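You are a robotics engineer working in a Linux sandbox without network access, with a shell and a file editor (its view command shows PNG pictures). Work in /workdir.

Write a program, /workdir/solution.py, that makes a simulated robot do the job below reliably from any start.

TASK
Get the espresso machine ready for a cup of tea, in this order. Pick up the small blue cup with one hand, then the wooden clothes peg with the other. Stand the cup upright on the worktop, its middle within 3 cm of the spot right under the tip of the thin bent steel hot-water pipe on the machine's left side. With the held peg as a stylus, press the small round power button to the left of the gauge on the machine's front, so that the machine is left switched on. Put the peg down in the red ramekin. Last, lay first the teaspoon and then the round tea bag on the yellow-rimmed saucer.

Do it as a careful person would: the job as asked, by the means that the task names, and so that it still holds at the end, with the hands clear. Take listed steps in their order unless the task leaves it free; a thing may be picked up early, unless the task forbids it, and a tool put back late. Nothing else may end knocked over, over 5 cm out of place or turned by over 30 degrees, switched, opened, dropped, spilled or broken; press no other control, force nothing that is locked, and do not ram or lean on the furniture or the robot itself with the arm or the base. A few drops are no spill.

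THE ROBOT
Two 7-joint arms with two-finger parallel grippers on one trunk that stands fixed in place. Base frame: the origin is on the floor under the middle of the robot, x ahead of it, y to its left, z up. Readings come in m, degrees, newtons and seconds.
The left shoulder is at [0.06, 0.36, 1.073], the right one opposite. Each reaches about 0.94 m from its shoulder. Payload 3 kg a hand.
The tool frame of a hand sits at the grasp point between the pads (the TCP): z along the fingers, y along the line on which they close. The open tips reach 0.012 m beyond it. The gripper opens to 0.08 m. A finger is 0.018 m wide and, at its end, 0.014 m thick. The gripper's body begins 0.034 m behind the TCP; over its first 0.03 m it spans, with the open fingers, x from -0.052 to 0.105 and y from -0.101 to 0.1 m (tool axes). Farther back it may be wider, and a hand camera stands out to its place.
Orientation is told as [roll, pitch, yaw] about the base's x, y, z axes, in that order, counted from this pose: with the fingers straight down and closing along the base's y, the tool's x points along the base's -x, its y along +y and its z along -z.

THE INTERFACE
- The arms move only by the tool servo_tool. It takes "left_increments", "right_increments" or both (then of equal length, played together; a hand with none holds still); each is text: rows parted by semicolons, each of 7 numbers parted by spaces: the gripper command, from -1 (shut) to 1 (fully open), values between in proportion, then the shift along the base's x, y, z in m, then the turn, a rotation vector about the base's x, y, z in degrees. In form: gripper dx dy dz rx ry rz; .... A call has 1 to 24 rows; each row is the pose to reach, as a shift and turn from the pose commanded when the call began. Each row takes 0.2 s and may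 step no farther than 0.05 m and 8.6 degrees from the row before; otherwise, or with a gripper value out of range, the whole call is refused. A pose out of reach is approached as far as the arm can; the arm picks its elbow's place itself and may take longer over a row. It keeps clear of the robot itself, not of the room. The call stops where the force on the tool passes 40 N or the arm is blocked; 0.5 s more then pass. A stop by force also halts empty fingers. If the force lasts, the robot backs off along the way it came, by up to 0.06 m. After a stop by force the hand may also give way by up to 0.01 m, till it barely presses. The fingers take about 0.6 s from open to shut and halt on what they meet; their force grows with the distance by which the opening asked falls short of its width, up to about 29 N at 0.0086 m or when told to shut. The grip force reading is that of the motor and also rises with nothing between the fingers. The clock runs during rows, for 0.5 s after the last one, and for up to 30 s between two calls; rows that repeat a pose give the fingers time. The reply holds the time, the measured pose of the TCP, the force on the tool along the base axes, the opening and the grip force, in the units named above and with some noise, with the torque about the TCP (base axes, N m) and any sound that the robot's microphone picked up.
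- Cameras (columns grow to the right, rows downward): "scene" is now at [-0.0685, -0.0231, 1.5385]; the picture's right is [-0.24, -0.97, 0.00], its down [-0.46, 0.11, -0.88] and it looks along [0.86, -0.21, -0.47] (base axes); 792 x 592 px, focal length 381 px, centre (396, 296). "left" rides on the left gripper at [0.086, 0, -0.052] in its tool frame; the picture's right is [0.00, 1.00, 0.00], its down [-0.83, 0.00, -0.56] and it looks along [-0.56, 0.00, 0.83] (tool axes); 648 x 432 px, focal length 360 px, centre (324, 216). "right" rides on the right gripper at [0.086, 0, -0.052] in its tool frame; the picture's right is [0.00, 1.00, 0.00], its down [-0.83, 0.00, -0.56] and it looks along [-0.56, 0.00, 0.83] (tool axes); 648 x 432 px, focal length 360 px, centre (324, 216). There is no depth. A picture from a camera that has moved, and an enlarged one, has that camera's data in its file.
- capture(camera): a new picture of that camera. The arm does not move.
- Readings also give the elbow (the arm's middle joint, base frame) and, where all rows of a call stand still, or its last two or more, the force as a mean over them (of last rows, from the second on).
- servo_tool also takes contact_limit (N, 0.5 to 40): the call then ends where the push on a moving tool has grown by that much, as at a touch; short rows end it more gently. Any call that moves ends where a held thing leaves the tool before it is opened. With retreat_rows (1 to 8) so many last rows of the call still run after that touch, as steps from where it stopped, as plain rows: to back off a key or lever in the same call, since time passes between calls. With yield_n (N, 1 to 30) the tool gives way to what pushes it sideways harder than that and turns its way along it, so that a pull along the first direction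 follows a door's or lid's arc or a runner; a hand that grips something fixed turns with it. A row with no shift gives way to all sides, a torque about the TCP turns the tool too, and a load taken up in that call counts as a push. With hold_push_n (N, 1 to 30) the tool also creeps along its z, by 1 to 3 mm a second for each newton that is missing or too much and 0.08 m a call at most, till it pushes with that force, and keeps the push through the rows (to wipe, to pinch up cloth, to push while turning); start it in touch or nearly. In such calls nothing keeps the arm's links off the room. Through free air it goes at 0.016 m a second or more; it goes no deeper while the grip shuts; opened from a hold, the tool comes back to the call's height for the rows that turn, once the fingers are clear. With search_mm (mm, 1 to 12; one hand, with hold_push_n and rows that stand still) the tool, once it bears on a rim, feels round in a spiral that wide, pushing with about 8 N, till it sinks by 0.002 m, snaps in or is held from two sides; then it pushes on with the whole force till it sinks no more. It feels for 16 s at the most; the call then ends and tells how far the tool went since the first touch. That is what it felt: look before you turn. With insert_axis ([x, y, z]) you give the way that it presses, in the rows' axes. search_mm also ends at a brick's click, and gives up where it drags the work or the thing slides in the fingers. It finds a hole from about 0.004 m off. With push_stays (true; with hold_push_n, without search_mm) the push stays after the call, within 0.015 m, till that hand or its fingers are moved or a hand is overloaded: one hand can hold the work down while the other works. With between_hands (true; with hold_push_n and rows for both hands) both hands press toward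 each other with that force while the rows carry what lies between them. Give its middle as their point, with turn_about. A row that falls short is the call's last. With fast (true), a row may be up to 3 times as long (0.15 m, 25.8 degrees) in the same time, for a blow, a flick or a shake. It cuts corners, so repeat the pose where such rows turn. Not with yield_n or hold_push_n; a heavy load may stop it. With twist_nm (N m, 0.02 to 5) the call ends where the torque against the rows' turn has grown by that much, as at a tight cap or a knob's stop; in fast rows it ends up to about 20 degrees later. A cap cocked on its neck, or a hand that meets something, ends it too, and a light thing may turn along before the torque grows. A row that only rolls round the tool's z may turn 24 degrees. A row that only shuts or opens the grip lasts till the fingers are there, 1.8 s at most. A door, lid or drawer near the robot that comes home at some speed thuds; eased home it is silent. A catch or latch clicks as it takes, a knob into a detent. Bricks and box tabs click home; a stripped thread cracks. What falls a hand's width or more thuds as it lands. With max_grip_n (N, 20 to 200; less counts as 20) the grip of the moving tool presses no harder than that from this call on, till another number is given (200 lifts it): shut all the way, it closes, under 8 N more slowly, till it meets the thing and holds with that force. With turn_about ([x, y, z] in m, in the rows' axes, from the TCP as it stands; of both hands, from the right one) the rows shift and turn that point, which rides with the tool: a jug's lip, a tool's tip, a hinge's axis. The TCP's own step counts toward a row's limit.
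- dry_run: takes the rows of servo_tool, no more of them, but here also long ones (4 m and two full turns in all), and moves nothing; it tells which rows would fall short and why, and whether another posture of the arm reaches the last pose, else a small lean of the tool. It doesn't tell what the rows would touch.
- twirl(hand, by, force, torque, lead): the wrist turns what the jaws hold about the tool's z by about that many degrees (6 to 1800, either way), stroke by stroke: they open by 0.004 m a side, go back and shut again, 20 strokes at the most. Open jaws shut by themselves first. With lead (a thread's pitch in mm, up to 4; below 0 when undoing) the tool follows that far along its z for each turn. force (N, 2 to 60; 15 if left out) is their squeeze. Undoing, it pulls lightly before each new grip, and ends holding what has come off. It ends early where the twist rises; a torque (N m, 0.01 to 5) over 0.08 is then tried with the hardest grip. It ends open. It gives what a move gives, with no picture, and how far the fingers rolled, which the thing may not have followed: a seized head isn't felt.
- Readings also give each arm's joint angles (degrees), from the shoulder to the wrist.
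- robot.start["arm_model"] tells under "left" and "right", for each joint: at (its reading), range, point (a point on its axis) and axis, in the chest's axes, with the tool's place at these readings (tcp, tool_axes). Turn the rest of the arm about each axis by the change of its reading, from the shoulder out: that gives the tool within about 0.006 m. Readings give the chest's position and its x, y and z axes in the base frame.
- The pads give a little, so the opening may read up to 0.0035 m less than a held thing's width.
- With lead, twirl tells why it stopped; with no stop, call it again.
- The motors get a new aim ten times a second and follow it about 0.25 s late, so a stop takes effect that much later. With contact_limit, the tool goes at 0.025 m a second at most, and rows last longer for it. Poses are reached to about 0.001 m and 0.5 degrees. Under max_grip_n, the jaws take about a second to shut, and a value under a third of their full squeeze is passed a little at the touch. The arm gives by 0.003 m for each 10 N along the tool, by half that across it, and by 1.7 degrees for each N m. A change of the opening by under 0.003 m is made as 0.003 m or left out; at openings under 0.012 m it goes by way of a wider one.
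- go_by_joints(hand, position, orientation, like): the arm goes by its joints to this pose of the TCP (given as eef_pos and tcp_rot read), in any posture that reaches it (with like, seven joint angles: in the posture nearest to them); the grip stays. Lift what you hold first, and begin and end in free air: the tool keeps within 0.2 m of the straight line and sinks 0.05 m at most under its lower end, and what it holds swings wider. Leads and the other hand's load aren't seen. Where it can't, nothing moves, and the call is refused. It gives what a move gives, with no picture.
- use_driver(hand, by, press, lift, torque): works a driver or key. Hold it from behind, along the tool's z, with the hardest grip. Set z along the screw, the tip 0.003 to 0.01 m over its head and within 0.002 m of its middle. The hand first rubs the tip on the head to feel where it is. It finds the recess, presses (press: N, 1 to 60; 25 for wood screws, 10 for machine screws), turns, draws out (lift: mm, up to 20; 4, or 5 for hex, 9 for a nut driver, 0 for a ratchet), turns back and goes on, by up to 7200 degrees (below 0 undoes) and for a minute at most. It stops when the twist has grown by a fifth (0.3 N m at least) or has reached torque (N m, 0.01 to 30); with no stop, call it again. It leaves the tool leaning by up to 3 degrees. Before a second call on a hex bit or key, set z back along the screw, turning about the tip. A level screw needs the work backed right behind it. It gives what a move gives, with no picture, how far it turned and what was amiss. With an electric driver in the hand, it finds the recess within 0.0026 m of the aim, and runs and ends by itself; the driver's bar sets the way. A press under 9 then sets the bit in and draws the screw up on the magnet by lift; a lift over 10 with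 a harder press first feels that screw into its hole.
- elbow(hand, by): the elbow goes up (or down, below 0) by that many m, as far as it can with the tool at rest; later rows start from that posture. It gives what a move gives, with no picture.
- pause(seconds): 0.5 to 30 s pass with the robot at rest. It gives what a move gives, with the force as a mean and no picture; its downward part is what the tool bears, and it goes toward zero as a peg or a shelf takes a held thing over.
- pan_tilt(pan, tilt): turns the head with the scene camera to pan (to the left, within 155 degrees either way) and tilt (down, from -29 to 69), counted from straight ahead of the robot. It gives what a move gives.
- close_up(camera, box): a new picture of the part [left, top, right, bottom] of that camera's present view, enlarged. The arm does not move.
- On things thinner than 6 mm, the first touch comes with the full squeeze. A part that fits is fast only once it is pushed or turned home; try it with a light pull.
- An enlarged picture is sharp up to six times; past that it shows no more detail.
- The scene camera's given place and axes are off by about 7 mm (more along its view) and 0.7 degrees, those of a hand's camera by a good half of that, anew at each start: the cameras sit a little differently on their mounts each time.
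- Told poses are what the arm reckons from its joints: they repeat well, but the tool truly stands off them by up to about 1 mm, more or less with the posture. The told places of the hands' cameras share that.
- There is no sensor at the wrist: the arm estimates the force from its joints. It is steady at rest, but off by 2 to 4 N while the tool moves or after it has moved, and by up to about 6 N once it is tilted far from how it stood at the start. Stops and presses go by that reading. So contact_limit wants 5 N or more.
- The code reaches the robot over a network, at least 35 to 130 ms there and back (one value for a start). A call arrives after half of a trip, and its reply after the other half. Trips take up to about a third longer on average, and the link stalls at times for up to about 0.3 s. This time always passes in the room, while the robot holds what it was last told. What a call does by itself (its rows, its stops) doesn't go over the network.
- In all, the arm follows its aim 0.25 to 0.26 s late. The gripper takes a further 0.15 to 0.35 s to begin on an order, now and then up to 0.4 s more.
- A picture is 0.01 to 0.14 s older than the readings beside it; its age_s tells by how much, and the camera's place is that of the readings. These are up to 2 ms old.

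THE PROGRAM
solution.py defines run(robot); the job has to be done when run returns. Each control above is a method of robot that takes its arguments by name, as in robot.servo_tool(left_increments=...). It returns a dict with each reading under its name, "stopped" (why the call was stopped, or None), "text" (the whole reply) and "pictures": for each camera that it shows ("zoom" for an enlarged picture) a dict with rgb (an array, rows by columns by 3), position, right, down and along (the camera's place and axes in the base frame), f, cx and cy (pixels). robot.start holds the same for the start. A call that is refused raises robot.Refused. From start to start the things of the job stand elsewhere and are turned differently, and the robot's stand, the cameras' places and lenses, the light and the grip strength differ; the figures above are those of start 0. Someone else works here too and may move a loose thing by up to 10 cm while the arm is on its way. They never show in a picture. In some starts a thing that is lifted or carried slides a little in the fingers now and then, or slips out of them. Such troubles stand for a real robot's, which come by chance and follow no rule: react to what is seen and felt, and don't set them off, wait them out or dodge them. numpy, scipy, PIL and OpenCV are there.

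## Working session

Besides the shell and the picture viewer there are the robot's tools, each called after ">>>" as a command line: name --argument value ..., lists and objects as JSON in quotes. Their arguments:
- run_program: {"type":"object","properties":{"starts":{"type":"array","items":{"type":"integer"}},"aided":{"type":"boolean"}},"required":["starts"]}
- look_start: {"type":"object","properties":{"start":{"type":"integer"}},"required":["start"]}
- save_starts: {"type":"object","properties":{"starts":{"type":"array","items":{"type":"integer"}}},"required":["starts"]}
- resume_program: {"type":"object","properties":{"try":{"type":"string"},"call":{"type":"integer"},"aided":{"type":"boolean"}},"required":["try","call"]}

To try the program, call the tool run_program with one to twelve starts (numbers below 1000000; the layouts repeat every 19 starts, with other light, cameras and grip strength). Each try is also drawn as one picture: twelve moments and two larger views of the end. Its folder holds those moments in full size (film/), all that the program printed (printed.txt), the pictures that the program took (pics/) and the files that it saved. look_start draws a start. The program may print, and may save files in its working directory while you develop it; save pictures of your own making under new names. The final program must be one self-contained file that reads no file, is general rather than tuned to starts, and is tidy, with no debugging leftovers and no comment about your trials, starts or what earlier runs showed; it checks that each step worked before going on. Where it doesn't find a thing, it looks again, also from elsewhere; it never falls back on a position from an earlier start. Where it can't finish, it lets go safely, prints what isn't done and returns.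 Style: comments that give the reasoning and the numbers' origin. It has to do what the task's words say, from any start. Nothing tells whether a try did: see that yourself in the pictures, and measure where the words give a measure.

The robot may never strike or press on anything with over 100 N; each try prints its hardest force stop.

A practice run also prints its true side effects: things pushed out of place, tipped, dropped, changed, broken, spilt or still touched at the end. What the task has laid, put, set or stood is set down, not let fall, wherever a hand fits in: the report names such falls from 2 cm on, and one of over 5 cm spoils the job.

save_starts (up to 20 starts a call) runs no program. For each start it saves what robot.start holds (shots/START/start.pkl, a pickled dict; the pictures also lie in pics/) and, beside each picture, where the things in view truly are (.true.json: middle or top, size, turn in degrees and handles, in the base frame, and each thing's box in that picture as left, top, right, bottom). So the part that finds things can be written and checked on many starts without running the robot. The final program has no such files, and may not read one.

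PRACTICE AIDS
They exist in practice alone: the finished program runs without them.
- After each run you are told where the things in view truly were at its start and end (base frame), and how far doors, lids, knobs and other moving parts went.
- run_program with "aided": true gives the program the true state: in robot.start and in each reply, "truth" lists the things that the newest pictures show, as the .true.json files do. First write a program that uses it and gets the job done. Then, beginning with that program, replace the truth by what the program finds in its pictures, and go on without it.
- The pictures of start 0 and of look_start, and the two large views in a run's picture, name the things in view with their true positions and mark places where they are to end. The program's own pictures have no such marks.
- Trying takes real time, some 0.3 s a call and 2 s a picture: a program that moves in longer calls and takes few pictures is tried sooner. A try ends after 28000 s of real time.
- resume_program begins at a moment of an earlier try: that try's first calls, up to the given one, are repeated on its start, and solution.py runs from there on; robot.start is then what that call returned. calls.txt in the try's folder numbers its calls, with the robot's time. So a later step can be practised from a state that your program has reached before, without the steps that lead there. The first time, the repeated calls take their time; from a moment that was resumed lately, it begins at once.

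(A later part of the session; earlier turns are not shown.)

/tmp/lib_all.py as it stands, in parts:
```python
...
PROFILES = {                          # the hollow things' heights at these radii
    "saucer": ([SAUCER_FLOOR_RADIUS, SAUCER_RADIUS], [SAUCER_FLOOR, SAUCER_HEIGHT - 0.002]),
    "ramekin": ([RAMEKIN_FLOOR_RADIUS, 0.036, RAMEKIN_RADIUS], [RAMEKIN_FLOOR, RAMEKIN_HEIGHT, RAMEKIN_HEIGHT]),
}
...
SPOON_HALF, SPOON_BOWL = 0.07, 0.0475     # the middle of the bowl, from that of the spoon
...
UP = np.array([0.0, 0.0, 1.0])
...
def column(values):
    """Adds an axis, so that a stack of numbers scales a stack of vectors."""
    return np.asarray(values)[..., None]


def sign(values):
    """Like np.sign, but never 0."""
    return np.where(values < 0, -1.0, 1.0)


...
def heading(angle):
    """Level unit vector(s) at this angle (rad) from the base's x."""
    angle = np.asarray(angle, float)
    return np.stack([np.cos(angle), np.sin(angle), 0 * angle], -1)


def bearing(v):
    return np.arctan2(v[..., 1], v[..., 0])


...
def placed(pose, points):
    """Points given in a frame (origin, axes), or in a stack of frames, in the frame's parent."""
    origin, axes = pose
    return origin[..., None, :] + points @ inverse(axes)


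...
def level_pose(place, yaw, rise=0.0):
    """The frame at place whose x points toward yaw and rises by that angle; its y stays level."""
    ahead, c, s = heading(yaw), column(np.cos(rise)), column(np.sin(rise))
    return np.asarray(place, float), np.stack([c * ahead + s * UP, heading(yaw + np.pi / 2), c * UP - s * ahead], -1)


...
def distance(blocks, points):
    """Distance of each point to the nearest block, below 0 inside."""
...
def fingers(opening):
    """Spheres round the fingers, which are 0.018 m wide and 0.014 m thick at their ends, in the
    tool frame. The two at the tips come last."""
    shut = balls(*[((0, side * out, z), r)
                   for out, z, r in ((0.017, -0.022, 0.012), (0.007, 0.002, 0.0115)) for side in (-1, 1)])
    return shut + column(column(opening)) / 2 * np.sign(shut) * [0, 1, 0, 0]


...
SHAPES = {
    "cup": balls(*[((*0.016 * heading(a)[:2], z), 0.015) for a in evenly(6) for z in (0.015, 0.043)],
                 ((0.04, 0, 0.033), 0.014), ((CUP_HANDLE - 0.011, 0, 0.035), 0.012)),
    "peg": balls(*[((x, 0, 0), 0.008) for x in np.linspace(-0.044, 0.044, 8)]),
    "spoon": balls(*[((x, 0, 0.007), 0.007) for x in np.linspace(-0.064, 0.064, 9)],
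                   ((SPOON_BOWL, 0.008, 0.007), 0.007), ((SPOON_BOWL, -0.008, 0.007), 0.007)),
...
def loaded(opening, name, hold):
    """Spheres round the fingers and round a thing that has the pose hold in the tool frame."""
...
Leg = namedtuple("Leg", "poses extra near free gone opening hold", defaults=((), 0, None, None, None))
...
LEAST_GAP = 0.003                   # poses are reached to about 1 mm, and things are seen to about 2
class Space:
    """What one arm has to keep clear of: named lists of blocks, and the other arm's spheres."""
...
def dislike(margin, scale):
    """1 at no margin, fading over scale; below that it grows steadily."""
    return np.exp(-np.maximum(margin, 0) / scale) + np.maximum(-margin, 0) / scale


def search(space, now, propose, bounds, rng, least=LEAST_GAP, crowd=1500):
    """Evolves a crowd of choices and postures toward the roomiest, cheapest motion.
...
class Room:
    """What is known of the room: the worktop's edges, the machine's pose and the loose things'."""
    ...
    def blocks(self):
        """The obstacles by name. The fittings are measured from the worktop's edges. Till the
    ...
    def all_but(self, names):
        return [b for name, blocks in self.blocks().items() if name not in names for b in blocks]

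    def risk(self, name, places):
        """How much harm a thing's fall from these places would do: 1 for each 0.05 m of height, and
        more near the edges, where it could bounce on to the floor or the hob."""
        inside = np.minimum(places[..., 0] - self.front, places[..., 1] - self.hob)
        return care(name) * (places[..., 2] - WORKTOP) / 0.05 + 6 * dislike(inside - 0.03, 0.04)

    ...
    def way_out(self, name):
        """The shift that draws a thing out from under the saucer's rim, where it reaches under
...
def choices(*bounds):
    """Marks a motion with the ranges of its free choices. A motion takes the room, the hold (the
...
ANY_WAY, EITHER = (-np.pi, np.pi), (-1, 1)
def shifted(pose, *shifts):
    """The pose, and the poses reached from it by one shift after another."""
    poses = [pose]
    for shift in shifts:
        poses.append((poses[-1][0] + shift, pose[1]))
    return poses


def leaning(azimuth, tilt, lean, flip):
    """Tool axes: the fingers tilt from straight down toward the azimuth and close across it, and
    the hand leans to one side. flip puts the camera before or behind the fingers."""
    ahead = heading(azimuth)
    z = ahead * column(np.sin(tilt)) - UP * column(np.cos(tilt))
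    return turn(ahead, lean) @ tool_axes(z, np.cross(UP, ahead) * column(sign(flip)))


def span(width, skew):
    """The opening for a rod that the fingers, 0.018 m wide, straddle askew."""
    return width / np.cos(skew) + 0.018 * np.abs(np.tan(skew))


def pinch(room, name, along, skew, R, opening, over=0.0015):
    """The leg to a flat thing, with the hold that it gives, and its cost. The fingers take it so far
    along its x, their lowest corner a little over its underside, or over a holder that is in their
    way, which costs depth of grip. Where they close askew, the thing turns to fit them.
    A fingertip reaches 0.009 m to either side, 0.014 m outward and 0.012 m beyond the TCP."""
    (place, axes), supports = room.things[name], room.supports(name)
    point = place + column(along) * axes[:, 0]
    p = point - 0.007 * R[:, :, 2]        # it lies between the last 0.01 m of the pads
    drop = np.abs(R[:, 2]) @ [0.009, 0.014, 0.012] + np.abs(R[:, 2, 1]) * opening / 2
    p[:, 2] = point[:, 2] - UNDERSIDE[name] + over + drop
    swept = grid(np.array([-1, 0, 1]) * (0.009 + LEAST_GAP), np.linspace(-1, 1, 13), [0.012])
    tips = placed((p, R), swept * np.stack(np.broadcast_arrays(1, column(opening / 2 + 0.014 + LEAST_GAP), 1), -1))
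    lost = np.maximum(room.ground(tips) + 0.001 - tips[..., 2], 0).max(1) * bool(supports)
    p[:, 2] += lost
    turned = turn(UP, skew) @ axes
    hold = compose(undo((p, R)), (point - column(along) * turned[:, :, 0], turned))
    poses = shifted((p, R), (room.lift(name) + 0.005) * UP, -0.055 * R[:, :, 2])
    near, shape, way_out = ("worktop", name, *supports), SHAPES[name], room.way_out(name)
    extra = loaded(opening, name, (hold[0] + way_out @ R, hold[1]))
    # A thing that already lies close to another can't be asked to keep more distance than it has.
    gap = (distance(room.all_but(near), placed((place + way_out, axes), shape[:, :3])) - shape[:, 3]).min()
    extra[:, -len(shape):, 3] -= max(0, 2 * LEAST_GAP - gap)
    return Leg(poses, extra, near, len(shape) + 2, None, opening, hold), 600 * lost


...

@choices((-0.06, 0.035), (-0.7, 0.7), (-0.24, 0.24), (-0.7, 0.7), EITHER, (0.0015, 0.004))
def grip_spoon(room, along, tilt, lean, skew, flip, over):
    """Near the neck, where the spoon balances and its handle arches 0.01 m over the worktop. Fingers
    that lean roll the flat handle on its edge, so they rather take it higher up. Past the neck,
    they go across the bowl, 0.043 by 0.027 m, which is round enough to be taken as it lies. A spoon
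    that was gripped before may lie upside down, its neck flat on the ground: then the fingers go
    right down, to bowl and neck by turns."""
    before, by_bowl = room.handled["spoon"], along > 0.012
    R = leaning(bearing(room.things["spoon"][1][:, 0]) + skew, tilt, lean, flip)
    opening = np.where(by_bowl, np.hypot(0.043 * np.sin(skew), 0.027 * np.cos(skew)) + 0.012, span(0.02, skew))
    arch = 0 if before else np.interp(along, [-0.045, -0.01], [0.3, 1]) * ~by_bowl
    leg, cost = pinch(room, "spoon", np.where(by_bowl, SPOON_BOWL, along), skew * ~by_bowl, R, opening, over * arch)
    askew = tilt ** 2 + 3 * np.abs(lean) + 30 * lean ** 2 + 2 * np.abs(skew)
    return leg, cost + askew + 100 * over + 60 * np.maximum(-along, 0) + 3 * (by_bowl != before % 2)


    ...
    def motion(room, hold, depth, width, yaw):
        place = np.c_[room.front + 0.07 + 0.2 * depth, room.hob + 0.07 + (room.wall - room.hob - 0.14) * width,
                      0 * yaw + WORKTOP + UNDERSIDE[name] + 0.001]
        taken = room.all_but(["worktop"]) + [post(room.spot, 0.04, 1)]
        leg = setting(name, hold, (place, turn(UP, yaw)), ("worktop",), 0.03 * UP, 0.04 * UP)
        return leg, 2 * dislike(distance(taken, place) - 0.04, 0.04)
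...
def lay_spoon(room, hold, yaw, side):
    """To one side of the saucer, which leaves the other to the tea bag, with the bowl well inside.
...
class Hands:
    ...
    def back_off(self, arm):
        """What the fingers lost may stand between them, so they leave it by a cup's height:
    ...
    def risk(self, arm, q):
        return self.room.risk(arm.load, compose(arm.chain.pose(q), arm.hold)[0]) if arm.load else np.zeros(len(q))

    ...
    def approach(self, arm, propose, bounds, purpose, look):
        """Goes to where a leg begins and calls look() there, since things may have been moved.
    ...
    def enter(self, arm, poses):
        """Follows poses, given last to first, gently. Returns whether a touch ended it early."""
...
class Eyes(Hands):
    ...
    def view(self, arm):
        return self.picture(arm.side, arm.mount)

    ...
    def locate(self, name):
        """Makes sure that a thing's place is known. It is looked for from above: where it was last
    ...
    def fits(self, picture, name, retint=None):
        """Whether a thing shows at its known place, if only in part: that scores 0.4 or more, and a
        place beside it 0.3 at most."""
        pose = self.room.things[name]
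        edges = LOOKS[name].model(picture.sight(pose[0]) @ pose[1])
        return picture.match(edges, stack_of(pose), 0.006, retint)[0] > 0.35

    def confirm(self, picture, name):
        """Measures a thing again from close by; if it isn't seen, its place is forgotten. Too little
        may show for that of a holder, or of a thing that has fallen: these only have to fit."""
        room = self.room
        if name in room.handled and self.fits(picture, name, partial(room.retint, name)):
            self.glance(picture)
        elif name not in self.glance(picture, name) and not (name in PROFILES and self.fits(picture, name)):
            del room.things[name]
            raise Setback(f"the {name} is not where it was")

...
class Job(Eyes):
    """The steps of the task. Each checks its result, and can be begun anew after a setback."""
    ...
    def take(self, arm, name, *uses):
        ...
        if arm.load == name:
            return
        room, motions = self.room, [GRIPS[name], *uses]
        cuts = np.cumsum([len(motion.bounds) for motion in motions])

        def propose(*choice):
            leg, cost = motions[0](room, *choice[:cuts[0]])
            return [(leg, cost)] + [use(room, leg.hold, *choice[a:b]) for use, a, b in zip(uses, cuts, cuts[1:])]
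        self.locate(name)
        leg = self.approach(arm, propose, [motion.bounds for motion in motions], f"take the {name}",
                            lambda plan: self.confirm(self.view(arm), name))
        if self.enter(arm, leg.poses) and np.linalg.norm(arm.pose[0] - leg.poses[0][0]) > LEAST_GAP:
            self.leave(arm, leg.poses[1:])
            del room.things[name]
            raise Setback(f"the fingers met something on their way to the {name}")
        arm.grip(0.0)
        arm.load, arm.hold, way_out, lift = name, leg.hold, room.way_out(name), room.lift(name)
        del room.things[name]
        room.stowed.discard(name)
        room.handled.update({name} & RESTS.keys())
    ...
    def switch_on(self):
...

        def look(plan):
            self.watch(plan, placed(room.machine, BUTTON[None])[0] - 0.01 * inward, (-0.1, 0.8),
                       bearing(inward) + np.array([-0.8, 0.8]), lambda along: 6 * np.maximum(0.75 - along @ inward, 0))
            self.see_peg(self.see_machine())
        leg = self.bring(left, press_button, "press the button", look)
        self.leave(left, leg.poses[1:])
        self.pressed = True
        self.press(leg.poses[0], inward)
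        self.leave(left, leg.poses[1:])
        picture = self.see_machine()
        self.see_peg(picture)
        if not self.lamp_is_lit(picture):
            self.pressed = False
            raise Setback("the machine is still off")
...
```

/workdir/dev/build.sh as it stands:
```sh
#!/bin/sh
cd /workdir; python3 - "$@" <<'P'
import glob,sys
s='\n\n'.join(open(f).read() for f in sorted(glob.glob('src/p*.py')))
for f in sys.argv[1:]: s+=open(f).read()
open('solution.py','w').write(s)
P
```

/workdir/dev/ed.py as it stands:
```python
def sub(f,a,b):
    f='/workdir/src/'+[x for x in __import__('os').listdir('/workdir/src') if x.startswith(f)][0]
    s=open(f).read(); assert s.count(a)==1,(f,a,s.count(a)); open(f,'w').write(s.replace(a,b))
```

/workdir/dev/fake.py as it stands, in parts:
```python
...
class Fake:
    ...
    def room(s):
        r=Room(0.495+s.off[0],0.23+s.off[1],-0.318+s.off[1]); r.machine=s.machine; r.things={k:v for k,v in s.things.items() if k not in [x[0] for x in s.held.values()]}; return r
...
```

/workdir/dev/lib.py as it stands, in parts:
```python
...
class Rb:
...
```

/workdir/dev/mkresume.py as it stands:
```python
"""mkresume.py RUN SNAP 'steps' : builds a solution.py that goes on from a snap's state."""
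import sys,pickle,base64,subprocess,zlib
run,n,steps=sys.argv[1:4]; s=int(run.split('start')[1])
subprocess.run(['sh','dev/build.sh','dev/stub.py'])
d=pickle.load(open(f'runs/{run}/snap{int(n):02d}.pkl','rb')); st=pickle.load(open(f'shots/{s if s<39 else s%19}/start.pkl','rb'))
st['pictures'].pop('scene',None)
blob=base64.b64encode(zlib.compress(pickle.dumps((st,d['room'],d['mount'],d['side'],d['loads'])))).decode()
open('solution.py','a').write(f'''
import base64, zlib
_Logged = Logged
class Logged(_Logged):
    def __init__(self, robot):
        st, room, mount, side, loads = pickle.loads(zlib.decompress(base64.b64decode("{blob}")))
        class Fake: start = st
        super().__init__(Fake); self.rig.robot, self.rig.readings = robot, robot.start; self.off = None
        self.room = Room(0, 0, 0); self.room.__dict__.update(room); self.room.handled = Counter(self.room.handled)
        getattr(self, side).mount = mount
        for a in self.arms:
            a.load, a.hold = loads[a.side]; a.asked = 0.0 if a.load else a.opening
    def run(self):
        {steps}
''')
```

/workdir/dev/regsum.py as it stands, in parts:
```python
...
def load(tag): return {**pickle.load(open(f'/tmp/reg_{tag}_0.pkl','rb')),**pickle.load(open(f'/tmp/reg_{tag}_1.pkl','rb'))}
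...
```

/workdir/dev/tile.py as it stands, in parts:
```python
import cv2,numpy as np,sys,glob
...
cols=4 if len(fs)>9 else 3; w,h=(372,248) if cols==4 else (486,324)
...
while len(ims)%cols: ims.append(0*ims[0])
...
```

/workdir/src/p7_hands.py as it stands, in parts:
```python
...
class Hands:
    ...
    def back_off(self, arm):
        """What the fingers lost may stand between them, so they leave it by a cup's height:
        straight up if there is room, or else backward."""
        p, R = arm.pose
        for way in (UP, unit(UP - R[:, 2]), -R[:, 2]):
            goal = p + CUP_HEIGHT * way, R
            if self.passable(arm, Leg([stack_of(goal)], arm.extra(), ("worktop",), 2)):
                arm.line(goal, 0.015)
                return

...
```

```bash
cd /workdir; sed -n 22,36p src/p4*.py; grep -n -A16 "^def fingers" src/p1*.py src/p4*.py | cut -d- -f3-; grep -n -A12 "^def between" src/p*.py | cut -d- -f3-
cat > /tmp/e1.py <<'E'
exec(open('/workdir/dev/ed.py').read())
sub('p6','''    near, shape, way_out = ("worktop", name, *supports), SHAPES[name], room.way_out(name)
    extra = loaded(opening, name, (hold[0] + way_out @ R, hold[1]))
    # A thing that already lies close to another can't be asked to keep more distance than it has.
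    gap = (distance(room.all_but(near), placed((place + way_out, axes), shape[:, :3])) - shape[:, 3]).min()
    extra[:, -len(shape):, 3] -= max(0, 2 * LEAST_GAP - gap)
''','''    near, shape, extra = ("worktop", name, *supports), SHAPES[name], loaded(opening, name, hold)
    # A part that already lies close to another thing can't be asked to keep more distance than it has.
    gaps = distance(room.all_but(near), placed((place, axes), shape[:, :3])) - shape[:, 3]
    extra[:, -len(shape):, 3] -= np.maximum(0, 2 * LEAST_GAP - gaps)
''')
sub('p6','''@choices((-0.06, 0.035), (-0.7, 0.7), (-0.24, 0.24), (-0.7, 0.7), EITHER, (0.0015, 0.004))
def grip_spoon''','''def span_bowl(skew):
    """The opening for the spoon's bowl, an ellipse of 0.043 by 0.027 m, with 0.006 m to spare a side."""
    return np.hypot(0.043 * np.sin(skew), 0.027 * np.cos(skew)) + 0.012


@choices((-0.06, 0.035), (-0.7, 0.7), (-0.24, 0.24), (-0.7, 0.7), EITHER, (0.0015, 0.004))
def grip_spoon''')
sub('p6','''Past the neck,
    they go across the bowl, 0.043 by 0.027 m, which is round enough to be taken as it lies. A spoon
    that was gripped before may lie upside down, its neck flat on the ground: then the fingers go
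    right down, to bowl and neck by turns."""''','''Past the neck,
    they go across the bowl. A spoon that was gripped before may lie upside down, its neck flat on
    the ground: then the fingers go right down, to bowl and neck by turns."""''')
sub('p6','''    opening = np.where(by_bowl, np.hypot(0.043 * np.sin(skew), 0.027 * np.cos(skew)) + 0.012, span(0.02, skew))
''','''    opening = np.where(by_bowl, span_bowl(skew), span(0.02, skew))
''')
sub('p6','''np.where(by_bowl, SPOON_BOWL, along), skew * ~by_bowl, R, opening, over * arch)
    askew = tilt ** 2 + 3 * np.abs(lean) + 30 * lean ** 2 + 2 * np.abs(skew)
    return leg, cost + askew + 100 * over + 60 * np.maximum(-along, 0) + 3 * (by_bowl != before % 2)
''','''np.where(by_bowl, SPOON_BOWL, along), skew, R, opening, over * arch)
    askew = tilt ** 2 + 3 * np.abs(lean) + 30 * lean ** 2 + 2 * np.abs(skew)
    return leg, cost + askew + 100 * over + 60 * np.maximum(-along, 0) + 3 * (by_bowl != before % 2)


@choices((-0.7, 0.7), (-1.1, 1.1), EITHER, EITHER, (0.03, 0.06))
def push_spoon(room, tilt, skew, flip, side, length):
    """Where the spoon lies along the saucer's rim, the fingers fit round its bowl only askew, and
    shutting them would swing the handle into the saucer. So they stay open and push the bowl
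    sideways to where there is room; the handle trails behind. 0.06 m is enough to free the neck."""
    R = leaning(bearing(room.things["spoon"][1][:, 0]) + skew, tilt, 0 * tilt, flip)
    grip, cost = pinch(room, "spoon", 0 * tilt + SPOON_BOWL, skew, R, span_bowl(skew))
    lifted, end = shifted(grip.poses[0], column(length * sign(side)) * R[:, :, 1], 0.025 * UP)[:0:-1]
    leg = Leg([lifted, end, *grip.poses], fingers(grip.opening), grip.near, 2, opening=grip.opening)
    crowded = 4 * dislike(distance(room.all_but(["worktop", "spoon"]), end[0]) - 0.03, 0.03)
    return leg, cost + crowded + room.risk("spoon", end[0]) + tilt ** 2 + np.abs(skew) - 60 * (length - 0.06)
''')
sub('p9','''        self.locate(name)
        leg = self.approach(arm, propose, [motion.bounds for motion in motions], f"take the {name}",
                            lambda plan: self.confirm(self.view(arm), name))
''','''
        def look(plan):
            self.confirm(self.view(arm), name)
        self.locate(name)
        try:
            leg = self.approach(arm, propose, [motion.bounds for motion in motions], f"take the {name}", look)
        except NoWay:
            if name == "spoon":       # pushed clear, it can be taken at the next try
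                self.enter(arm, self.approach(arm, lambda *choice: [push_spoon(room, *choice)], [push_spoon.bounds],
                                              "push the spoon clear", look).poses)
                del room.things[name]
            raise
''')
sub('p8','''        """Whether a thing shows at its known place, if only in part: that scores 0.4 or more, and a
        place beside it 0.3 at most."""''','''        """Whether a thing shows at its known place, if only in part: that scores 0.4 or more, and a
        place beside it seldom over 0.3."""''')
sub('p8','''        """Measures a thing again from close by; if it isn't seen, its place is forgotten. Too little
        may show for that of a holder, or of a thing that has fallen: these only have to fit."""''','''        """Measures a thing again from close by; if it isn't seen, its place is forgotten. Where too
        little of it shows for that, as may well be with a thing that has fallen, it only has to fit."""''')
sub('p8','''and not (name in PROFILES and self.fits(picture, name)):''','''and not self.fits(picture, name):''')
E
python /tmp/e1.py
cat > dev/t58.py <<'E'
exec(open('/workdir/dev/lib.py').read())
e=Job(Rb(0)); base=pickle.load(open('/tmp/room95.pkl','rb')); rng=np.random.default_rng(int(sys.argv[1]))
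import copy
for h in (0.066,0.072,0.078,0.086):
  for a0 in (-0.035,-0.02,-0.008,0.004,0.016):
    e.room=room=Room(0,0,0); room.__dict__.update(copy.deepcopy(base)); m=room.things['saucer'][0]
    ang=rng.uniform(-0.5,0.9); s=rng.choice([-1,1]); yaw=ang+s*np.pi/2
    room.things['spoon']=level_pose(m+h*heading(ang)-a0*heading(yaw),yaw)
    def propose(*c):
        leg,cost=grip_spoon(room,*c[:6]); return [(leg,cost),lay_spoon(room,leg.hold,*c[6:])]
    sp=Space(e.right.chain,room.blocks()); t=time.time()
    pl=search(sp,e.right.q,propose,[grip_spoon.bounds,lay_spoon.bounds],e.rng)
    pu=search(sp,e.right.q,lambda *c:[push_spoon(room,*c)],[push_spoon.bounds],e.rng)
    print(h,a0,'ang %.1f'%ang,s,'grip',pl and pl.choice[:4].round(2),'push',pu and pu.choice.round(2),'%.0fs'%(time.time()-t),flush=True)
E
(python dev/t58.py 0 > /tmp/a.txt 2>&1 & python dev/t58.py 1 > /tmp/b.txt 2>&1; wait); cat /tmp/a.txt /tmp/b.txt
```

```text
HELD = {"cup": (0.045, 0.064), "peg": (0.005, 0.018), "spoon": (0.0007, 0.043), "tea bag": (0.0007, 0.03)}
# The openings that set it free. The folded tea bag springs back to as much as 0.049 m.
FREED = {"cup": FULL_OPENING, "peg": 0.03, "spoon": 0.045, "tea bag": 0.056}


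def loaded(opening, name, hold):
    """Spheres round the fingers and round a thing that has the pose hold in the tool frame."""
    shape = SHAPES[name]
    centres = placed(hold, shape[:, :3])
    load = np.concatenate([centres, np.broadcast_to(shape[:, 3:], (*centres.shape[:-1], 1))], -1)
    own = fingers(opening)
    return np.concatenate([np.broadcast_to(own, (*load.shape[:-2], 4, 4)), load], -2)


class Rig:
src/p1_geometry.py:246:def fingers(opening):
    """Spheres round the fingers, which are 0.018 m wide and 0.014 m thick at their ends, in the
    tool frame. The two at the tips come last."""
    shut = balls(*[((0, side * out, z), r)
                   for out, z, r in ((0.017, -0.022, 0.012), (0.007, 0.002, 0.0115)) for side in (-1, 1)])
    return shut + column(column(opening)) / 2 * np.sign(shut) * [0, 1, 0, 0]
src/p1_geometry.py:102:def between(start, end, step=0.025):
    """Poses along the straight way from start to end (stacks alike), the last one included.
    A turn counts by what it moves the wrist, 0.2 m behind the fingers."""
    spin = Rotation.from_matrix(end[1] @ inverse(start[1])).as_rotvec()
    length = max(np.linalg.norm(end[0] - start[0], axis=-1).max(), 0.2 * np.linalg.norm(spin, axis=-1).max())
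    count = int(length / step) + 1
    return [(start[0] + (end[0] - start[0]) * k / count, turn(spin, k / count) @ start[1])
            for k in range(1, count + 1)]


def balls(*rows):
    """Spheres as rows of x, y, z, radius, from (centre, radius) pairs."""
    return np.array([[*centre, radius] for centre, radius in rows], float).reshape(-1, 4)
0.066 -0.035 ang 0.4 1 grip [0.02 0.08 0.   0.06] push [ 0.28  0.05 -0.54  0.42  0.06] 3s
0.066 -0.02 ang -0.4 -1 grip None push None 7s
0.066 -0.008 ang -0.5 -1 grip None push None 7s
0.066 0.004 ang 0.8 1 grip None push None 7s
0.066 0.016 ang 0.3 1 grip [-0.06 -0.1  -0.01 -0.06] push None 5s
0.072 -0.035 ang 0.3 1 grip [ 0.03 -0.15  0.01  0.09] push [-0.21 -0.03  1.   -0.74  0.06] 3s
0.072 -0.02 ang 0.8 -1 grip [ 0.02 -0.54 -0.12  0.02] push [-0.1   0.36  0.64  0.79  0.06] 3s
0.072 -0.008 ang -0.5 1 grip None push [-0.28 -1.1   0.    0.53  0.06] 5s
0.072 0.004 ang 0.7 1 grip [-0.06  0.18  0.17  0.01] push [-0.65 -0.76  0.88 -0.99  0.06] 6s
0.072 0.016 ang 0.5 -1 grip [-0.05  0.17  0.    0.03] push None 5s
0.078 -0.035 ang -0.3 -1 grip None push None 7s
0.078 -0.02 ang 0.3 1 grip [ 0.02 -0.31  0.02 -0.01] push [-0.1  -0.32  0.73 -0.33  0.06] 3s
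0.078 -0.008 ang -0.1 -1 grip None push [ 0.39  0.57 -0.48 -0.44  0.06] 6s
0.078 0.004 ang -0.5 -1 grip [-0.06  0.14  0.01 -0.01] push None 6s
0.078 0.016 ang -0.3 -1 grip [-0.05  0.12 -0.03  0.08] push None 5s
0.086 -0.035 ang 0.4 1 grip [ 0.02 -0.09  0.01  0.11] push [-0.03 -0.05  0.48 -0.16  0.06] 3s
0.086 -0.02 ang 0.4 1 grip [ 0.03 -0.2  -0.01  0.  ] push [-0.24 -0.11  0.09 -0.21  0.06] 3s
0.086 -0.008 ang 0.9 -1 grip [ 0.01 -0.46  0.01  0.09] push [-0.14  0.5   0.53  0.2   0.06] 3s
0.086 0.004 ang 0.9 -1 grip [-0.05 -0.13 -0.   -0.03] push [-0.28  0.74  0.63  0.2   0.06] 3s
0.086 0.016 ang 0.4 1 grip [-0.05  0.14  0.   -0.08] push [-0.3  -0.94  0.6  -0.91  0.06] 3s
0.066 -0.035 ang 0.2 1 grip [ 0.02 -0.18  0.    0.1 ] push [-0.25 -0.04  0.98 -0.85  0.06] 3s
0.066 -0.02 ang -0.3 1 grip None push [-0.31 -0.37  0.07 -0.98  0.06] 5s
0.066 -0.008 ang 0.8 -1 grip None push [-0.37  0.64  0.24  0.09  0.06] 5s
0.066 0.004 ang 0.1 -1 grip None push None 6s
0.066 0.016 ang 0.7 -1 grip [-0.06 -0.55 -0.15  0.01] push None 6s
0.072 -0.035 ang 0.3 -1 grip [ 0.03  0.26 -0.   -0.01] push [ 0.46  0.15 -0.67 -0.78  0.06] 3s
0.072 -0.02 ang -0.5 1 grip [ 0.03 -0.29  0.19 -0.02] push [-0.17 -1.06  0.13  0.89  0.06] 3s
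0.072 -0.008 ang 0.3 1 grip None push [-0.36 -0.63  0.31 -0.64  0.06] 5s
0.072 0.004 ang -0.0 -1 grip [-0.06  0.43  0.01  0.01] push None 7s
0.072 0.016 ang -0.1 1 grip [-0.05 -0.22  0.   -0.01] push None 5s
0.078 -0.035 ang 0.1 1 grip [ 0.04 -0.06  0.    0.12] push [ 0.08 -0.18  0.6  -0.27  0.06] 3s
0.078 -0.02 ang 0.1 -1 grip [0.02 0.07 0.01 0.01] push [ 0.49  0.44 -0.64 -0.69  0.06] 3s
0.078 -0.008 ang -0.2 1 grip None push [ 0.19 -0.99  0.86  0.66  0.06] 6s
0.078 0.004 ang 0.6 -1 grip [-0.06  0.11  0.01  0.01] push [-0.01  0.83  0.7   0.41  0.06] 4s
0.078 0.016 ang -0.1 -1 grip [-0.05  0.06  0.    0.07] push None 6s
0.086 -0.035 ang 0.9 -1 grip [ 0.03 -0.09 -0.   -0.1 ] push [ 0.19  0.2  -0.75 -0.18  0.06] 3s
0.086 -0.02 ang 0.8 -1 grip [ 0.01 -0.18  0.    0.  ] push [-0.03  0.23  0.31  0.39  0.06] 3s
0.086 -0.008 ang 0.3 1 grip [ 0.03 -0.43 -0.   -0.09] push [-0.21 -0.46  0.07 -0.22  0.06] 3s
0.086 0.004 ang -0.1 1 grip [-0.05 -0.29 -0.   -0.06] push [ 0.15 -1.1   0.23  0.66  0.06] 3s
0.086 0.016 ang 0.9 -1 grip [-0.04 -0.    0.02  0.01] push [0.25 0.99 0.85 0.82 0.06] 3s
```

```bash
cd /workdir; cat > /tmp/mk95.py <<'E'
__name__='x'
exec(open('/workdir/dev/r95.py').read())
R.things.pop('spoon'); R.stowed=set()
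pickle.dump(dict(room=dict(R.__dict__),mount=e.right.mount,side='right',loads={'left':(None,None),'right':(None,None)}),open('/workdir/runs/022_start95/snap01.pkl','wb'))
E
python /tmp/mk95.py; python dev/mkresume.py 022_start95 1 'self.attempt(lambda: self.lay("spoon", lay_spoon)); self.attempt(lambda: self.lay("tea bag", lay_bag)); self.attempt(self.let_go)'
```

```text
(no output)
```

>>> resume_program --try "022_start95" --call 77 --aided true

```text
start 95: the program ran to its end; ended at 235 s after 42 calls; force stops 0; side effects: none; picture: runs/023_start95/film.png
truly, at the start (base frame, m): espresso cup middle [0.646, -0.104, 0.949], turned 0.0 degrees; dolly peg middle [0.619, 0.163, 0.926], turned 130.0 degrees; hot water spout spot top [0.777, 0.066, 0.92], turned 0.0 degrees; espresso power button middle [0.824, -0.02, 1.203], slid to -0.0 (shut 0.0, open 0.003); ramekin middle [0.646, 0.009, 0.943], turned -2.0 degrees; teaspoon middle [0.725, -0.223, 0.927], turned 96.0 degrees; saucer middle [0.59, -0.23, 0.929], turned 0.0 degrees; tea bag middle [0.56, -0.12, 0.925]; fridge door middle [0.511, 0.574, 1.486], turned to 0.0 degrees (shut 0.0, open 100.0)
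truly, at the end (base frame, m): espresso cup middle [0.776, 0.068, 0.949], turned -4.0 degrees; dolly peg middle [0.638, -0.002, 0.959], turned 146.0 degrees; hot water spout spot top [0.777, 0.066, 0.92], turned 0.0 degrees; espresso power button middle [0.824, -0.02, 1.203], slid to -0.0 (shut 0.0, open 0.003); ramekin middle [0.646, 0.009, 0.943], turned -2.0 degrees; teaspoon middle [0.62, -0.237, 0.939], turned 136.0 degrees; saucer middle [0.59, -0.23, 0.929], turned 0.0 degrees; tea bag middle [0.578, -0.249, 0.933]; fridge door middle [0.511, 0.574, 1.486], turned to 0.0 degrees (shut 0.0, open 100.0)
truly, parts that move: espresso power button slides from 0 (shut) to 3 (open) mm: -0 at the start, -0 to 3 on the way, -0 at the end; fridge door turns from 0 (shut) to 100 (open) degrees: 0 at the start, 0 to 0 on the way, 0 at the end; brew button slides from 0 (shut) to 3 (open) mm: -0 at the start, -0 to -0 on the way, -0 at the end; hot water dial turns from 0 (shut) to 90 (open) degrees: 0 at the start, 0 to 0 on the way, 0 at the end; group head clamp slides from 0 (shut) to 9 (open) mm: 0 at the start, 0 to 0 on the way, 0 at the end; kettle lid turns from 0 (shut) to 82 (open) degrees: -0 at the start, -0 to -0 on the way, -0 at the end; kettle switch turns from 0 (shut) to 14 (open) degrees: 0 at the start, 0 to 0 on the way, 0 at the end; cutlery top drawer slides from 0 (shut) to 420 (open) mm: 0 at the start, 0 to 0 on the way, 0 at the end
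cpu 32
```

```bash
cd /workdir; cut -c1-200 runs/023_start95/log.txt | head -40; python dev/tile.py 023_start95 0 999
```

```text
 snap 1 call 0 t 0.0 left ['__init__', '__init__']
 snap 2 call 0 t 0.0 right ['__init__', '__init__']
 snap 3 call 2 t 142.9 right ['locate', 'take']
   resting spoon 0.0 None
   glance ('spoon',) sau 1.00 1mm | ram 0.31 - | ram* 0.31 - | cup* 0.22 - | peg* 0.40 - | tea 0.95 1mm 19.4s
  plan right take the spoon [-0.054 -0.362  0.024 -0.007  0.223  0.002  2.641 -1.   ] gap 0.0059 q [-22.  28.  36. 107. -39.  65. -51.] 1.3s
 snap 4 call 5 t 168.1 right ['look', 'approach']
   glance () sau 0.84 1mm | peg* 0.46 - 0.6s
  took spoon 0.0078
  plan right put the spoon down [ 2.269 -0.079] gap 0.0327 q [-21.  15.  34. 121. -41.  45. -89.] 0.5s
 snap 5 call 14 t 181.6 right ['approach', 'bring']
   glance ('saucer',) sau 0.72 2mm | peg* 0.40 - 0.8s
 snap 6 call 19 t 188.7 right ['rests', 'deliver']
   glance ('saucer',) sau 0.58 - | sau* 0.58 - | peg* 0.45 - | tea* 0.38 - 0.9s
 snap 7 call 23 t 196.3 right ['rests', 'deliver']
   glance ('saucer',) sau 1.00 1mm | peg* 0.56 - | tea 0.55 - | tea* 0.55 - 1.0s
   resting spoon 0.68 [ 0.029 -0.006  0.013]
STEP <lambda> True 196.3
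  plan right take the tea bag [-1.198  0.05   0.016  2.005 -2.267  0.024] gap 0.0265 q [-93. -25. 118. 124.  26.  47.  77.] 1.4s
 snap 8 call 26 t 204.5 right ['look', 'approach']
   glance ('tea bag',) sau 0.85 2mm | ram* 0.22 - | peg* 0.43 - | tea 1.00 2mm 0.7s
  took tea bag 0.0025
  plan right put the tea bag down [ 2.02  -2.136  0.028] gap 0.0171 q [-92. -24. 102. 131.  35.  48. -71.] 0.6s
 snap 9 call 35 t 221.8 right ['approach', 'bring']
   glance ('saucer',) sau 0.88 1mm | peg* 0.42 - 0.5s
 snap 10 call 40 t 228.8 right ['rests', 'deliver']
   glance ('saucer',) sau 0.90 1mm | peg* 0.41 - 0.5s
   resting tea bag 0.91 [-0.012 -0.019  0.007]
STEP <lambda> True 228.8
STEP let_go True 235.1
```

View /workdir/dev/m1.png

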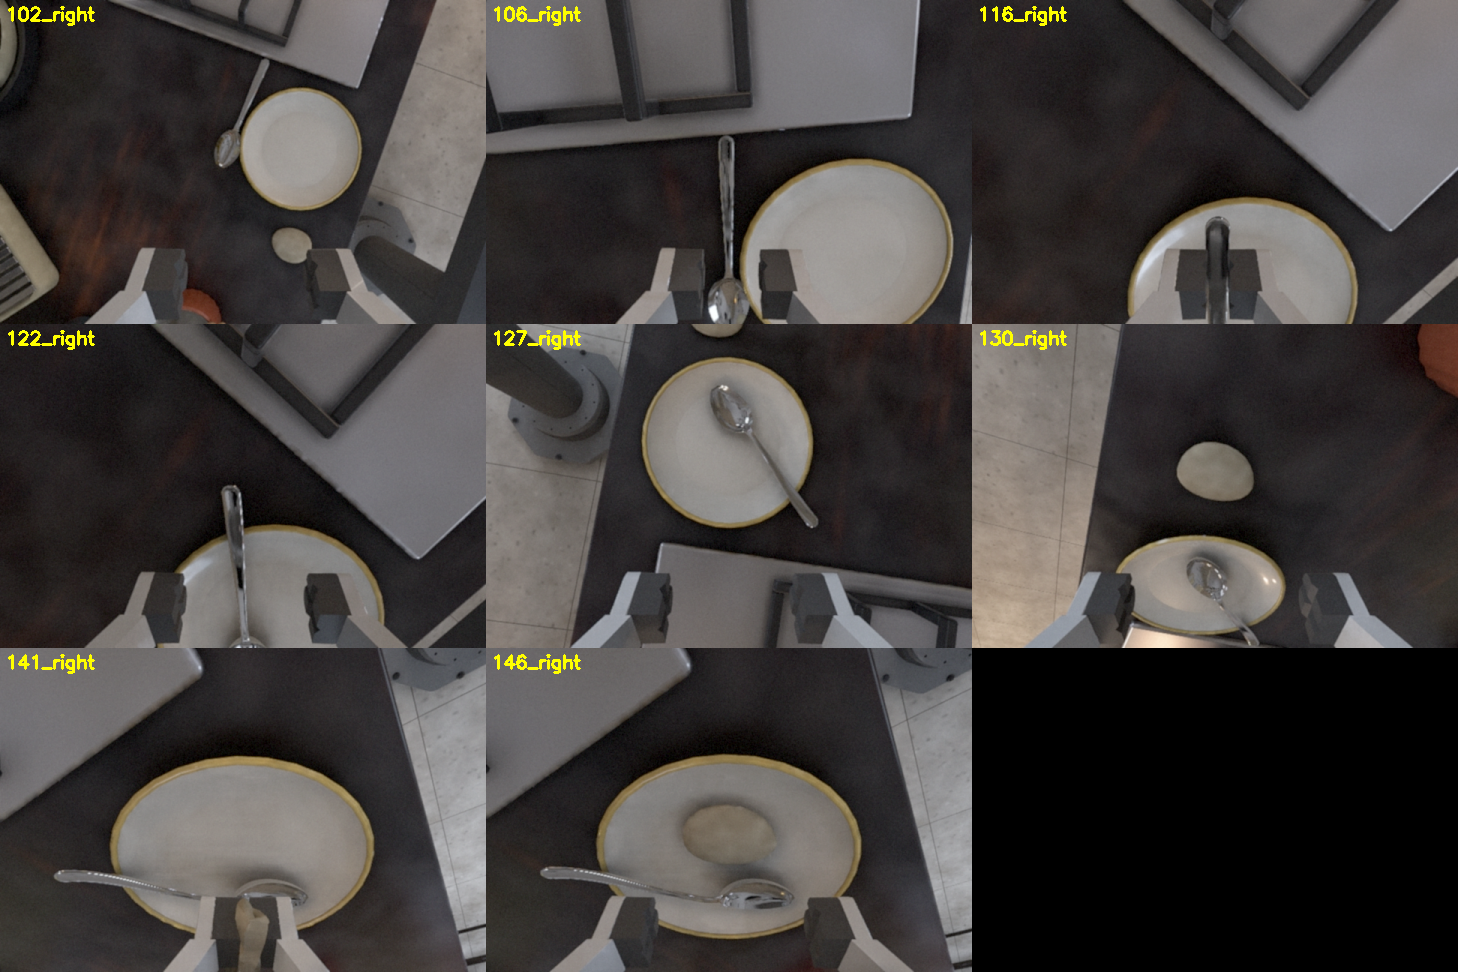

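```bash
cd /workdir; python dev/mkresume.py 022_start95 1 'real = self.plan; once = [1]
        def plan(arm, space, propose, bounds, purpose, **o):
            if purpose == "take the spoon" and once: once.pop(); raise NoWay("forced")
            return real(arm, space, propose, bounds, purpose, **o)
        self.plan = plan
        self.attempt(lambda: self.lay("spoon", lay_spoon)); self.attempt(self.let_go)'
```

```text
(no output)
```

>>> resume_program --try "022_start95" --call 77 --aided true

```text
start 95: the program ran to its end; ended at 231 s after 28 calls; force stops 0; side effects: none; picture: runs/024_start95/film.png
truly, at the start (base frame, m): espresso cup middle [0.646, -0.104, 0.949], turned 0.0 degrees; dolly peg middle [0.619, 0.163, 0.926], turned 130.0 degrees; hot water spout spot top [0.777, 0.066, 0.92], turned 0.0 degrees; espresso power button middle [0.824, -0.02, 1.203], slid to -0.0 (shut 0.0, open 0.003); ramekin middle [0.646, 0.009, 0.943], turned -2.0 degrees; teaspoon middle [0.725, -0.223, 0.927], turned 96.0 degrees; saucer middle [0.59, -0.23, 0.929], turned 0.0 degrees; tea bag middle [0.56, -0.12, 0.925]; fridge door middle [0.511, 0.574, 1.486], turned to 0.0 degrees (shut 0.0, open 100.0)
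truly, at the end (base frame, m): espresso cup middle [0.776, 0.068, 0.949], turned -4.0 degrees; dolly peg middle [0.638, -0.002, 0.959], turned 146.0 degrees; ramekin middle [0.646, 0.009, 0.943], turned -2.0 degrees; teaspoon middle [0.612, -0.235, 0.941], turned 118.0 degrees; saucer middle [0.59, -0.23, 0.929], turned 0.0 degrees; tea bag middle [0.56, -0.12, 0.925]; fridge door middle [0.511, 0.574, 1.486], turned to 0.0 degrees (shut 0.0, open 100.0)
truly, parts that move: espresso power button slides from 0 (shut) to 3 (open) mm: -0 at the start, -0 to -0 on the way, -0 at the end; fridge door turns from 0 (shut) to 100 (open) degrees: 0 at the start, 0 to 0 on the way, 0 at the end; group head clamp slides from 0 (shut) to 9 (open) mm: 0 at the start, 0 to 0 on the way, 0 at the end; hot water dial turns from 0 (shut) to 90 (open) degrees: 0 at the start, 0 to 0 on the way, 0 at the end; cutlery top drawer slides from 0 (shut) to 420 (open) mm: 0 at the start, 0 to 0 on the way, 0 at the end; far hob knob turns from 0 (shut) to 160 (open) degrees: 0 at the start, 0 to 0 on the way, 0 at the end; kettle switch turns from 0 (shut) to 14 (open) degrees: 0 at the start, 0 to 0 on the way, 0 at the end; middle front hob knob turns from 0 (shut) to 160 (open) degrees: 0 at the start, 0 to 0 on the way, 0 at the end
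Setback: forced.
cpu 53
```

```bash
cd /workdir; cut -c1-200 runs/024_start95/log.txt | head -40; python dev/tile.py 024_start95 0 999
```

```text
 snap 1 call 0 t 0.0 left ['__init__', '__init__']
 snap 2 call 0 t 0.0 right ['__init__', '__init__']
 snap 3 call 2 t 143.0 right ['locate', 'take']
   resting spoon 0.0 None
   glance ('spoon',) sau 1.00 1mm | ram 0.34 - | ram* 0.35 - | cup* 0.22 - | peg* 0.41 - | tea 0.96 1mm 21.5s
  plan right push the spoon clear [-0.294 -1.1    0.873  0.336  0.06 ] gap 0.0051 q [ 41.  32. -25.  90.  12.  78.  -9.] 1.4s
 snap 4 call 5 t 170.0 right ['look', 'approach']
   glance () sau 0.70 1mm | ram* 0.19 - | peg* 0.41 - | tea 0.74 - | tea* 0.74 - 1.3s
   stopped 8 stopped in row 2 (right hand): the force on the tool changed by as much as was asked; the commanded pose now lies on the row's line, as far along as t
Setback: forced.
 snap 5 call 10 t 180.3 right ['locate', 'take']
   resting spoon 0.2 None
   glance ('spoon',) sau 1.00 1mm | spo* 0.20 3mm -2d | peg* 0.39 - | tea 0.55 - | tea* 0.55 - 22.0s
  plan right take the spoon [-0.052 -0.193  0.091  0.012 -0.489  0.003  2.887  0.886] gap 0.0046 q [  8.  23.   1. 107. -11.  59. 110.] 1.5s
 snap 6 call 13 t 207.9 right ['look', 'approach']
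   glance () sau 0.61 - | sau* 0.61 - | peg* 0.71 - 0.7s
  took spoon 0.0076
  plan right put the spoon down [ 2.065 -0.117] gap 0.0330 q [ 10.  14.   1. 117. -16.  52.  83.] 0.5s
 snap 7 call 22 t 220.6 right ['approach', 'bring']
   glance ('saucer',) sau 0.65 - | sau* 0.65 - | peg* 0.69 - 0.5s
 snap 8 call 27 t 227.7 right ['rests', 'deliver']
   glance ('saucer',) sau 0.69 2mm | peg* 0.34 - 0.5s
   resting spoon 0.56 [ 0.021 -0.006  0.013]
STEP <lambda> True 227.7
STEP let_go True 231.2
```

View /workdir/dev/m1.png

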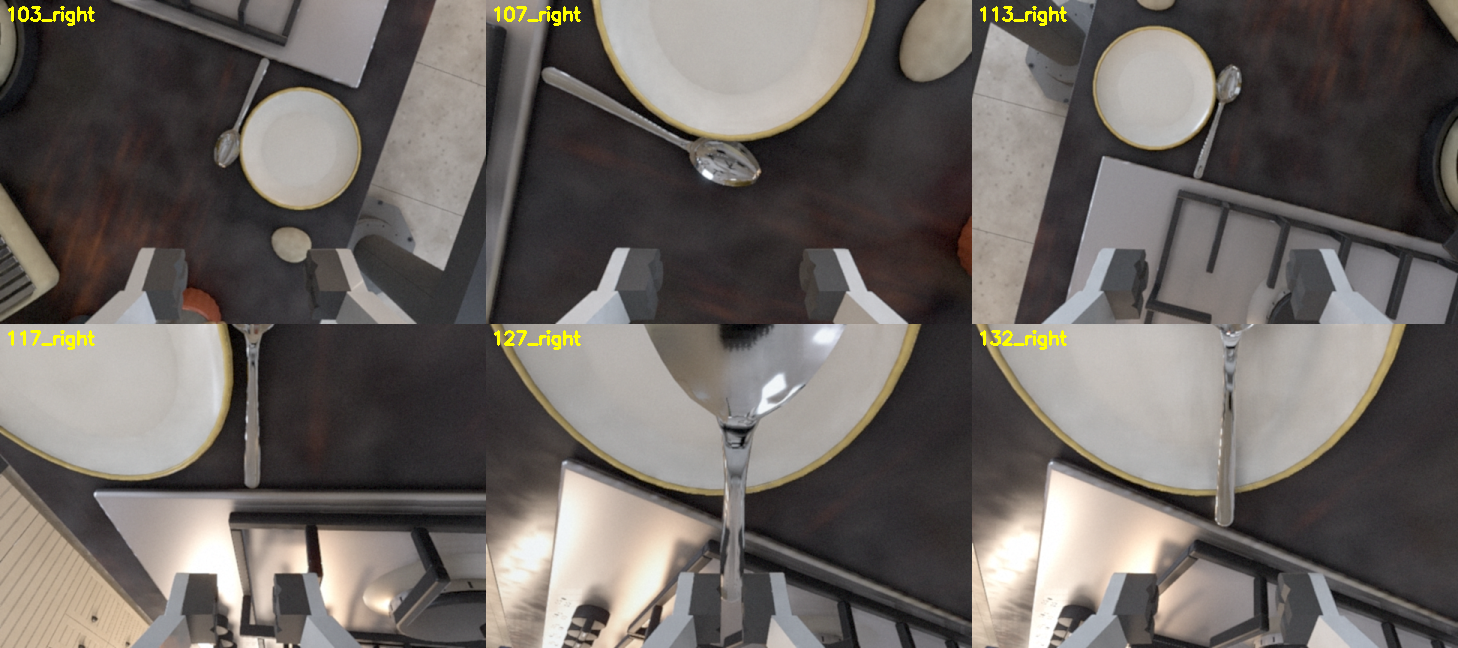

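```bash
cd /workdir; cat > /tmp/e2.py <<'E'
exec(open('/workdir/dev/ed.py').read())
sub('p6','''@choices((-0.7, 0.7), (-1.1, 1.1), EITHER, EITHER, (0.03, 0.06))''','''@choices((-0.7, 0.7), (-0.85, 0.85), EITHER, EITHER, (0.03, 0.06))''')
sub('p6','''    sideways to where there is room; the handle trails behind. 0.06 m is enough to free the neck."""''',
'''    sideways to where there is room; the handle trails behind. 0.06 m is enough to free the neck.
    Any more askew, a finger would come down on that."""''')
sub('p6','''    lifted, end = shifted(grip.poses[0], column(length * sign(side)) * R[:, :, 1], 0.025 * UP)[:0:-1]
    leg = Leg([lifted, end, *grip.poses], fingers(grip.opening), grip.near, 2, opening=grip.opening)
    crowded = 4 * dislike(distance(room.all_but(["worktop", "spoon"]), end[0]) - 0.03, 0.03)
    return leg, cost + crowded + room.risk("spoon", end[0]) + tilt ** 2 + np.abs(skew) - 60 * (length - 0.06)
''','''    end = grip.poses[0][0] + column(length * sign(side)) * R[:, :, 1]
    leg = Leg([(end, R), *grip.poses], fingers(grip.opening), grip.near, 2, opening=grip.opening)
    crowded = 4 * dislike(distance(room.all_but(["worktop", "spoon"]), end) - 0.03, 0.03)
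    return leg, cost + crowded + room.risk("spoon", end) + tilt ** 2 + np.abs(skew) + 60 * (0.06 - length)
''')
sub('p9','''                self.enter(arm, self.approach(arm, lambda *choice: [push_spoon(room, *choice)], [push_spoon.bounds],
                                              "push the spoon clear", look).poses)
                del room.things[name]
            raise
''','''                push = self.approach(arm, lambda *choice: [push_spoon(room, *choice)], [push_spoon.bounds],
                                     "push the spoon clear", look)
                self.enter(arm, push.poses)
                del room.things[name]
                self.back_off(arm)
            raise
''')
sub('p7','''"""What the fingers lost may stand between them, so they leave it by a cup's height:''','''"""What the fingers lost or pushed may stand between them, so they leave it by a cup's height:''')
E
python /tmp/e2.py; python dev/mkresume.py 022_start95 1 'real = self.plan; once = [1]
        def plan(arm, space, propose, bounds, purpose, **o):
            if purpose == "take the spoon" and once: once.pop(); raise NoWay("forced")
            return real(arm, space, propose, bounds, purpose, **o)
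        self.plan = plan
        self.attempt(lambda: self.lay("spoon", lay_spoon)); self.attempt(self.let_go)'
```

```text
(no output)
```

>>> resume_program --try "022_start95" --call 77 --aided true

```text
start 95: the program ran to its end; ended at 201 s after 22 calls; force stops 0; side effects: none; picture: runs/025_start95/film.png
truly, at the start (base frame, m): espresso cup middle [0.646, -0.104, 0.949], turned 0.0 degrees; dolly peg middle [0.619, 0.163, 0.926], turned 130.0 degrees; hot water spout spot top [0.777, 0.066, 0.92], turned 0.0 degrees; espresso power button middle [0.824, -0.02, 1.203], slid to -0.0 (shut 0.0, open 0.003); ramekin middle [0.646, 0.009, 0.943], turned -2.0 degrees; teaspoon middle [0.725, -0.223, 0.927], turned 96.0 degrees; saucer middle [0.59, -0.23, 0.929], turned 0.0 degrees; tea bag middle [0.56, -0.12, 0.925]; fridge door middle [0.511, 0.574, 1.486], turned to 0.0 degrees (shut 0.0, open 100.0)
truly, at the end (base frame, m): espresso cup middle [0.776, 0.068, 0.949], turned -4.0 degrees; dolly peg middle [0.638, -0.002, 0.959], turned 146.0 degrees; hot water spout spot top [0.777, 0.066, 0.92], turned 0.0 degrees; ramekin middle [0.646, 0.009, 0.943], turned -2.0 degrees; teaspoon middle [0.613, -0.239, 0.94], turned 122.0 degrees; saucer middle [0.59, -0.23, 0.929], turned 0.0 degrees; tea bag middle [0.56, -0.12, 0.925]; fridge door middle [0.511, 0.574, 1.486], turned to 0.0 degrees (shut 0.0, open 100.0)
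truly, parts that move: espresso power button slides from 0 (shut) to 3 (open) mm: -0 at the start, -0 to -0 on the way, -0 at the end; fridge door turns from 0 (shut) to 100 (open) degrees: 0 at the start, 0 to 0 on the way, 0 at the end; group head clamp slides from 0 (shut) to 9 (open) mm: 0 at the start, 0 to 0 on the way, 0 at the end; hot water dial turns from 0 (shut) to 90 (open) degrees: 0 at the start, 0 to 0 on the way, 0 at the end; cutlery top drawer slides from 0 (shut) to 420 (open) mm: 0 at the start, 0 to 0 on the way, 0 at the end; far hob knob turns from 0 (shut) to 160 (open) degrees: 0 at the start, 0 to 0 on the way, 0 at the end
Setback: the right arm finds no way to push the spoon clear.
cpu 34
```

```bash
cd /workdir; cut -c1-200 runs/025_start95/log.txt | head -40; python dev/tile.py 025_start95 0 999
```

```text
 snap 1 call 0 t 0.0 left ['__init__', '__init__']
 snap 2 call 0 t 0.0 right ['__init__', '__init__']
 snap 3 call 2 t 143.0 right ['locate', 'take']
   resting spoon 0.0 None
   glance ('spoon',) sau 1.00 1mm | ram 0.30 - | ram* 0.30 - | cup* 0.22 - | peg* 0.40 - | tea 0.96 1mm 18.5s
Setback: the right arm finds no way to push the spoon clear.
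  plan right take the spoon [-0.054 -0.434  0.059 -0.031  0.546  0.002  2.38  -0.986] gap 0.0052 q [ 40.  28. -32. 105.  -9.  61. -69.] 2.2s
 snap 4 call 5 t 174.5 right ['look', 'approach']
   glance () sau 0.81 1mm | peg* 0.53 - 0.8s
  took spoon 0.0076
  plan right put the spoon down [ 2.092 -0.757] gap 0.0326 q [ 41.  14. -28. 121. -26.  45. -88.] 0.5s
 snap 5 call 14 t 187.5 right ['approach', 'bring']
   glance ('saucer',) sau 0.72 2mm | peg* 0.70 - 0.7s
 snap 6 call 19 t 194.6 right ['rests', 'deliver']
   glance ('saucer',) sau 0.47 - | sau* 0.47 - | peg* 0.65 - | tea* 0.39 - 0.9s
 snap 7 call 21 t 197.7 right ['rests', 'deliver']
   glance ('saucer',) sau 0.96 2mm | ram* 0.28 - | cup* 0.14 - | peg* 0.39 - | tea 1.00 1mm 0.9s
   resting spoon 0.83 [ 0.024 -0.01   0.013]
STEP <lambda> True 197.7
STEP let_go True 201.2
```

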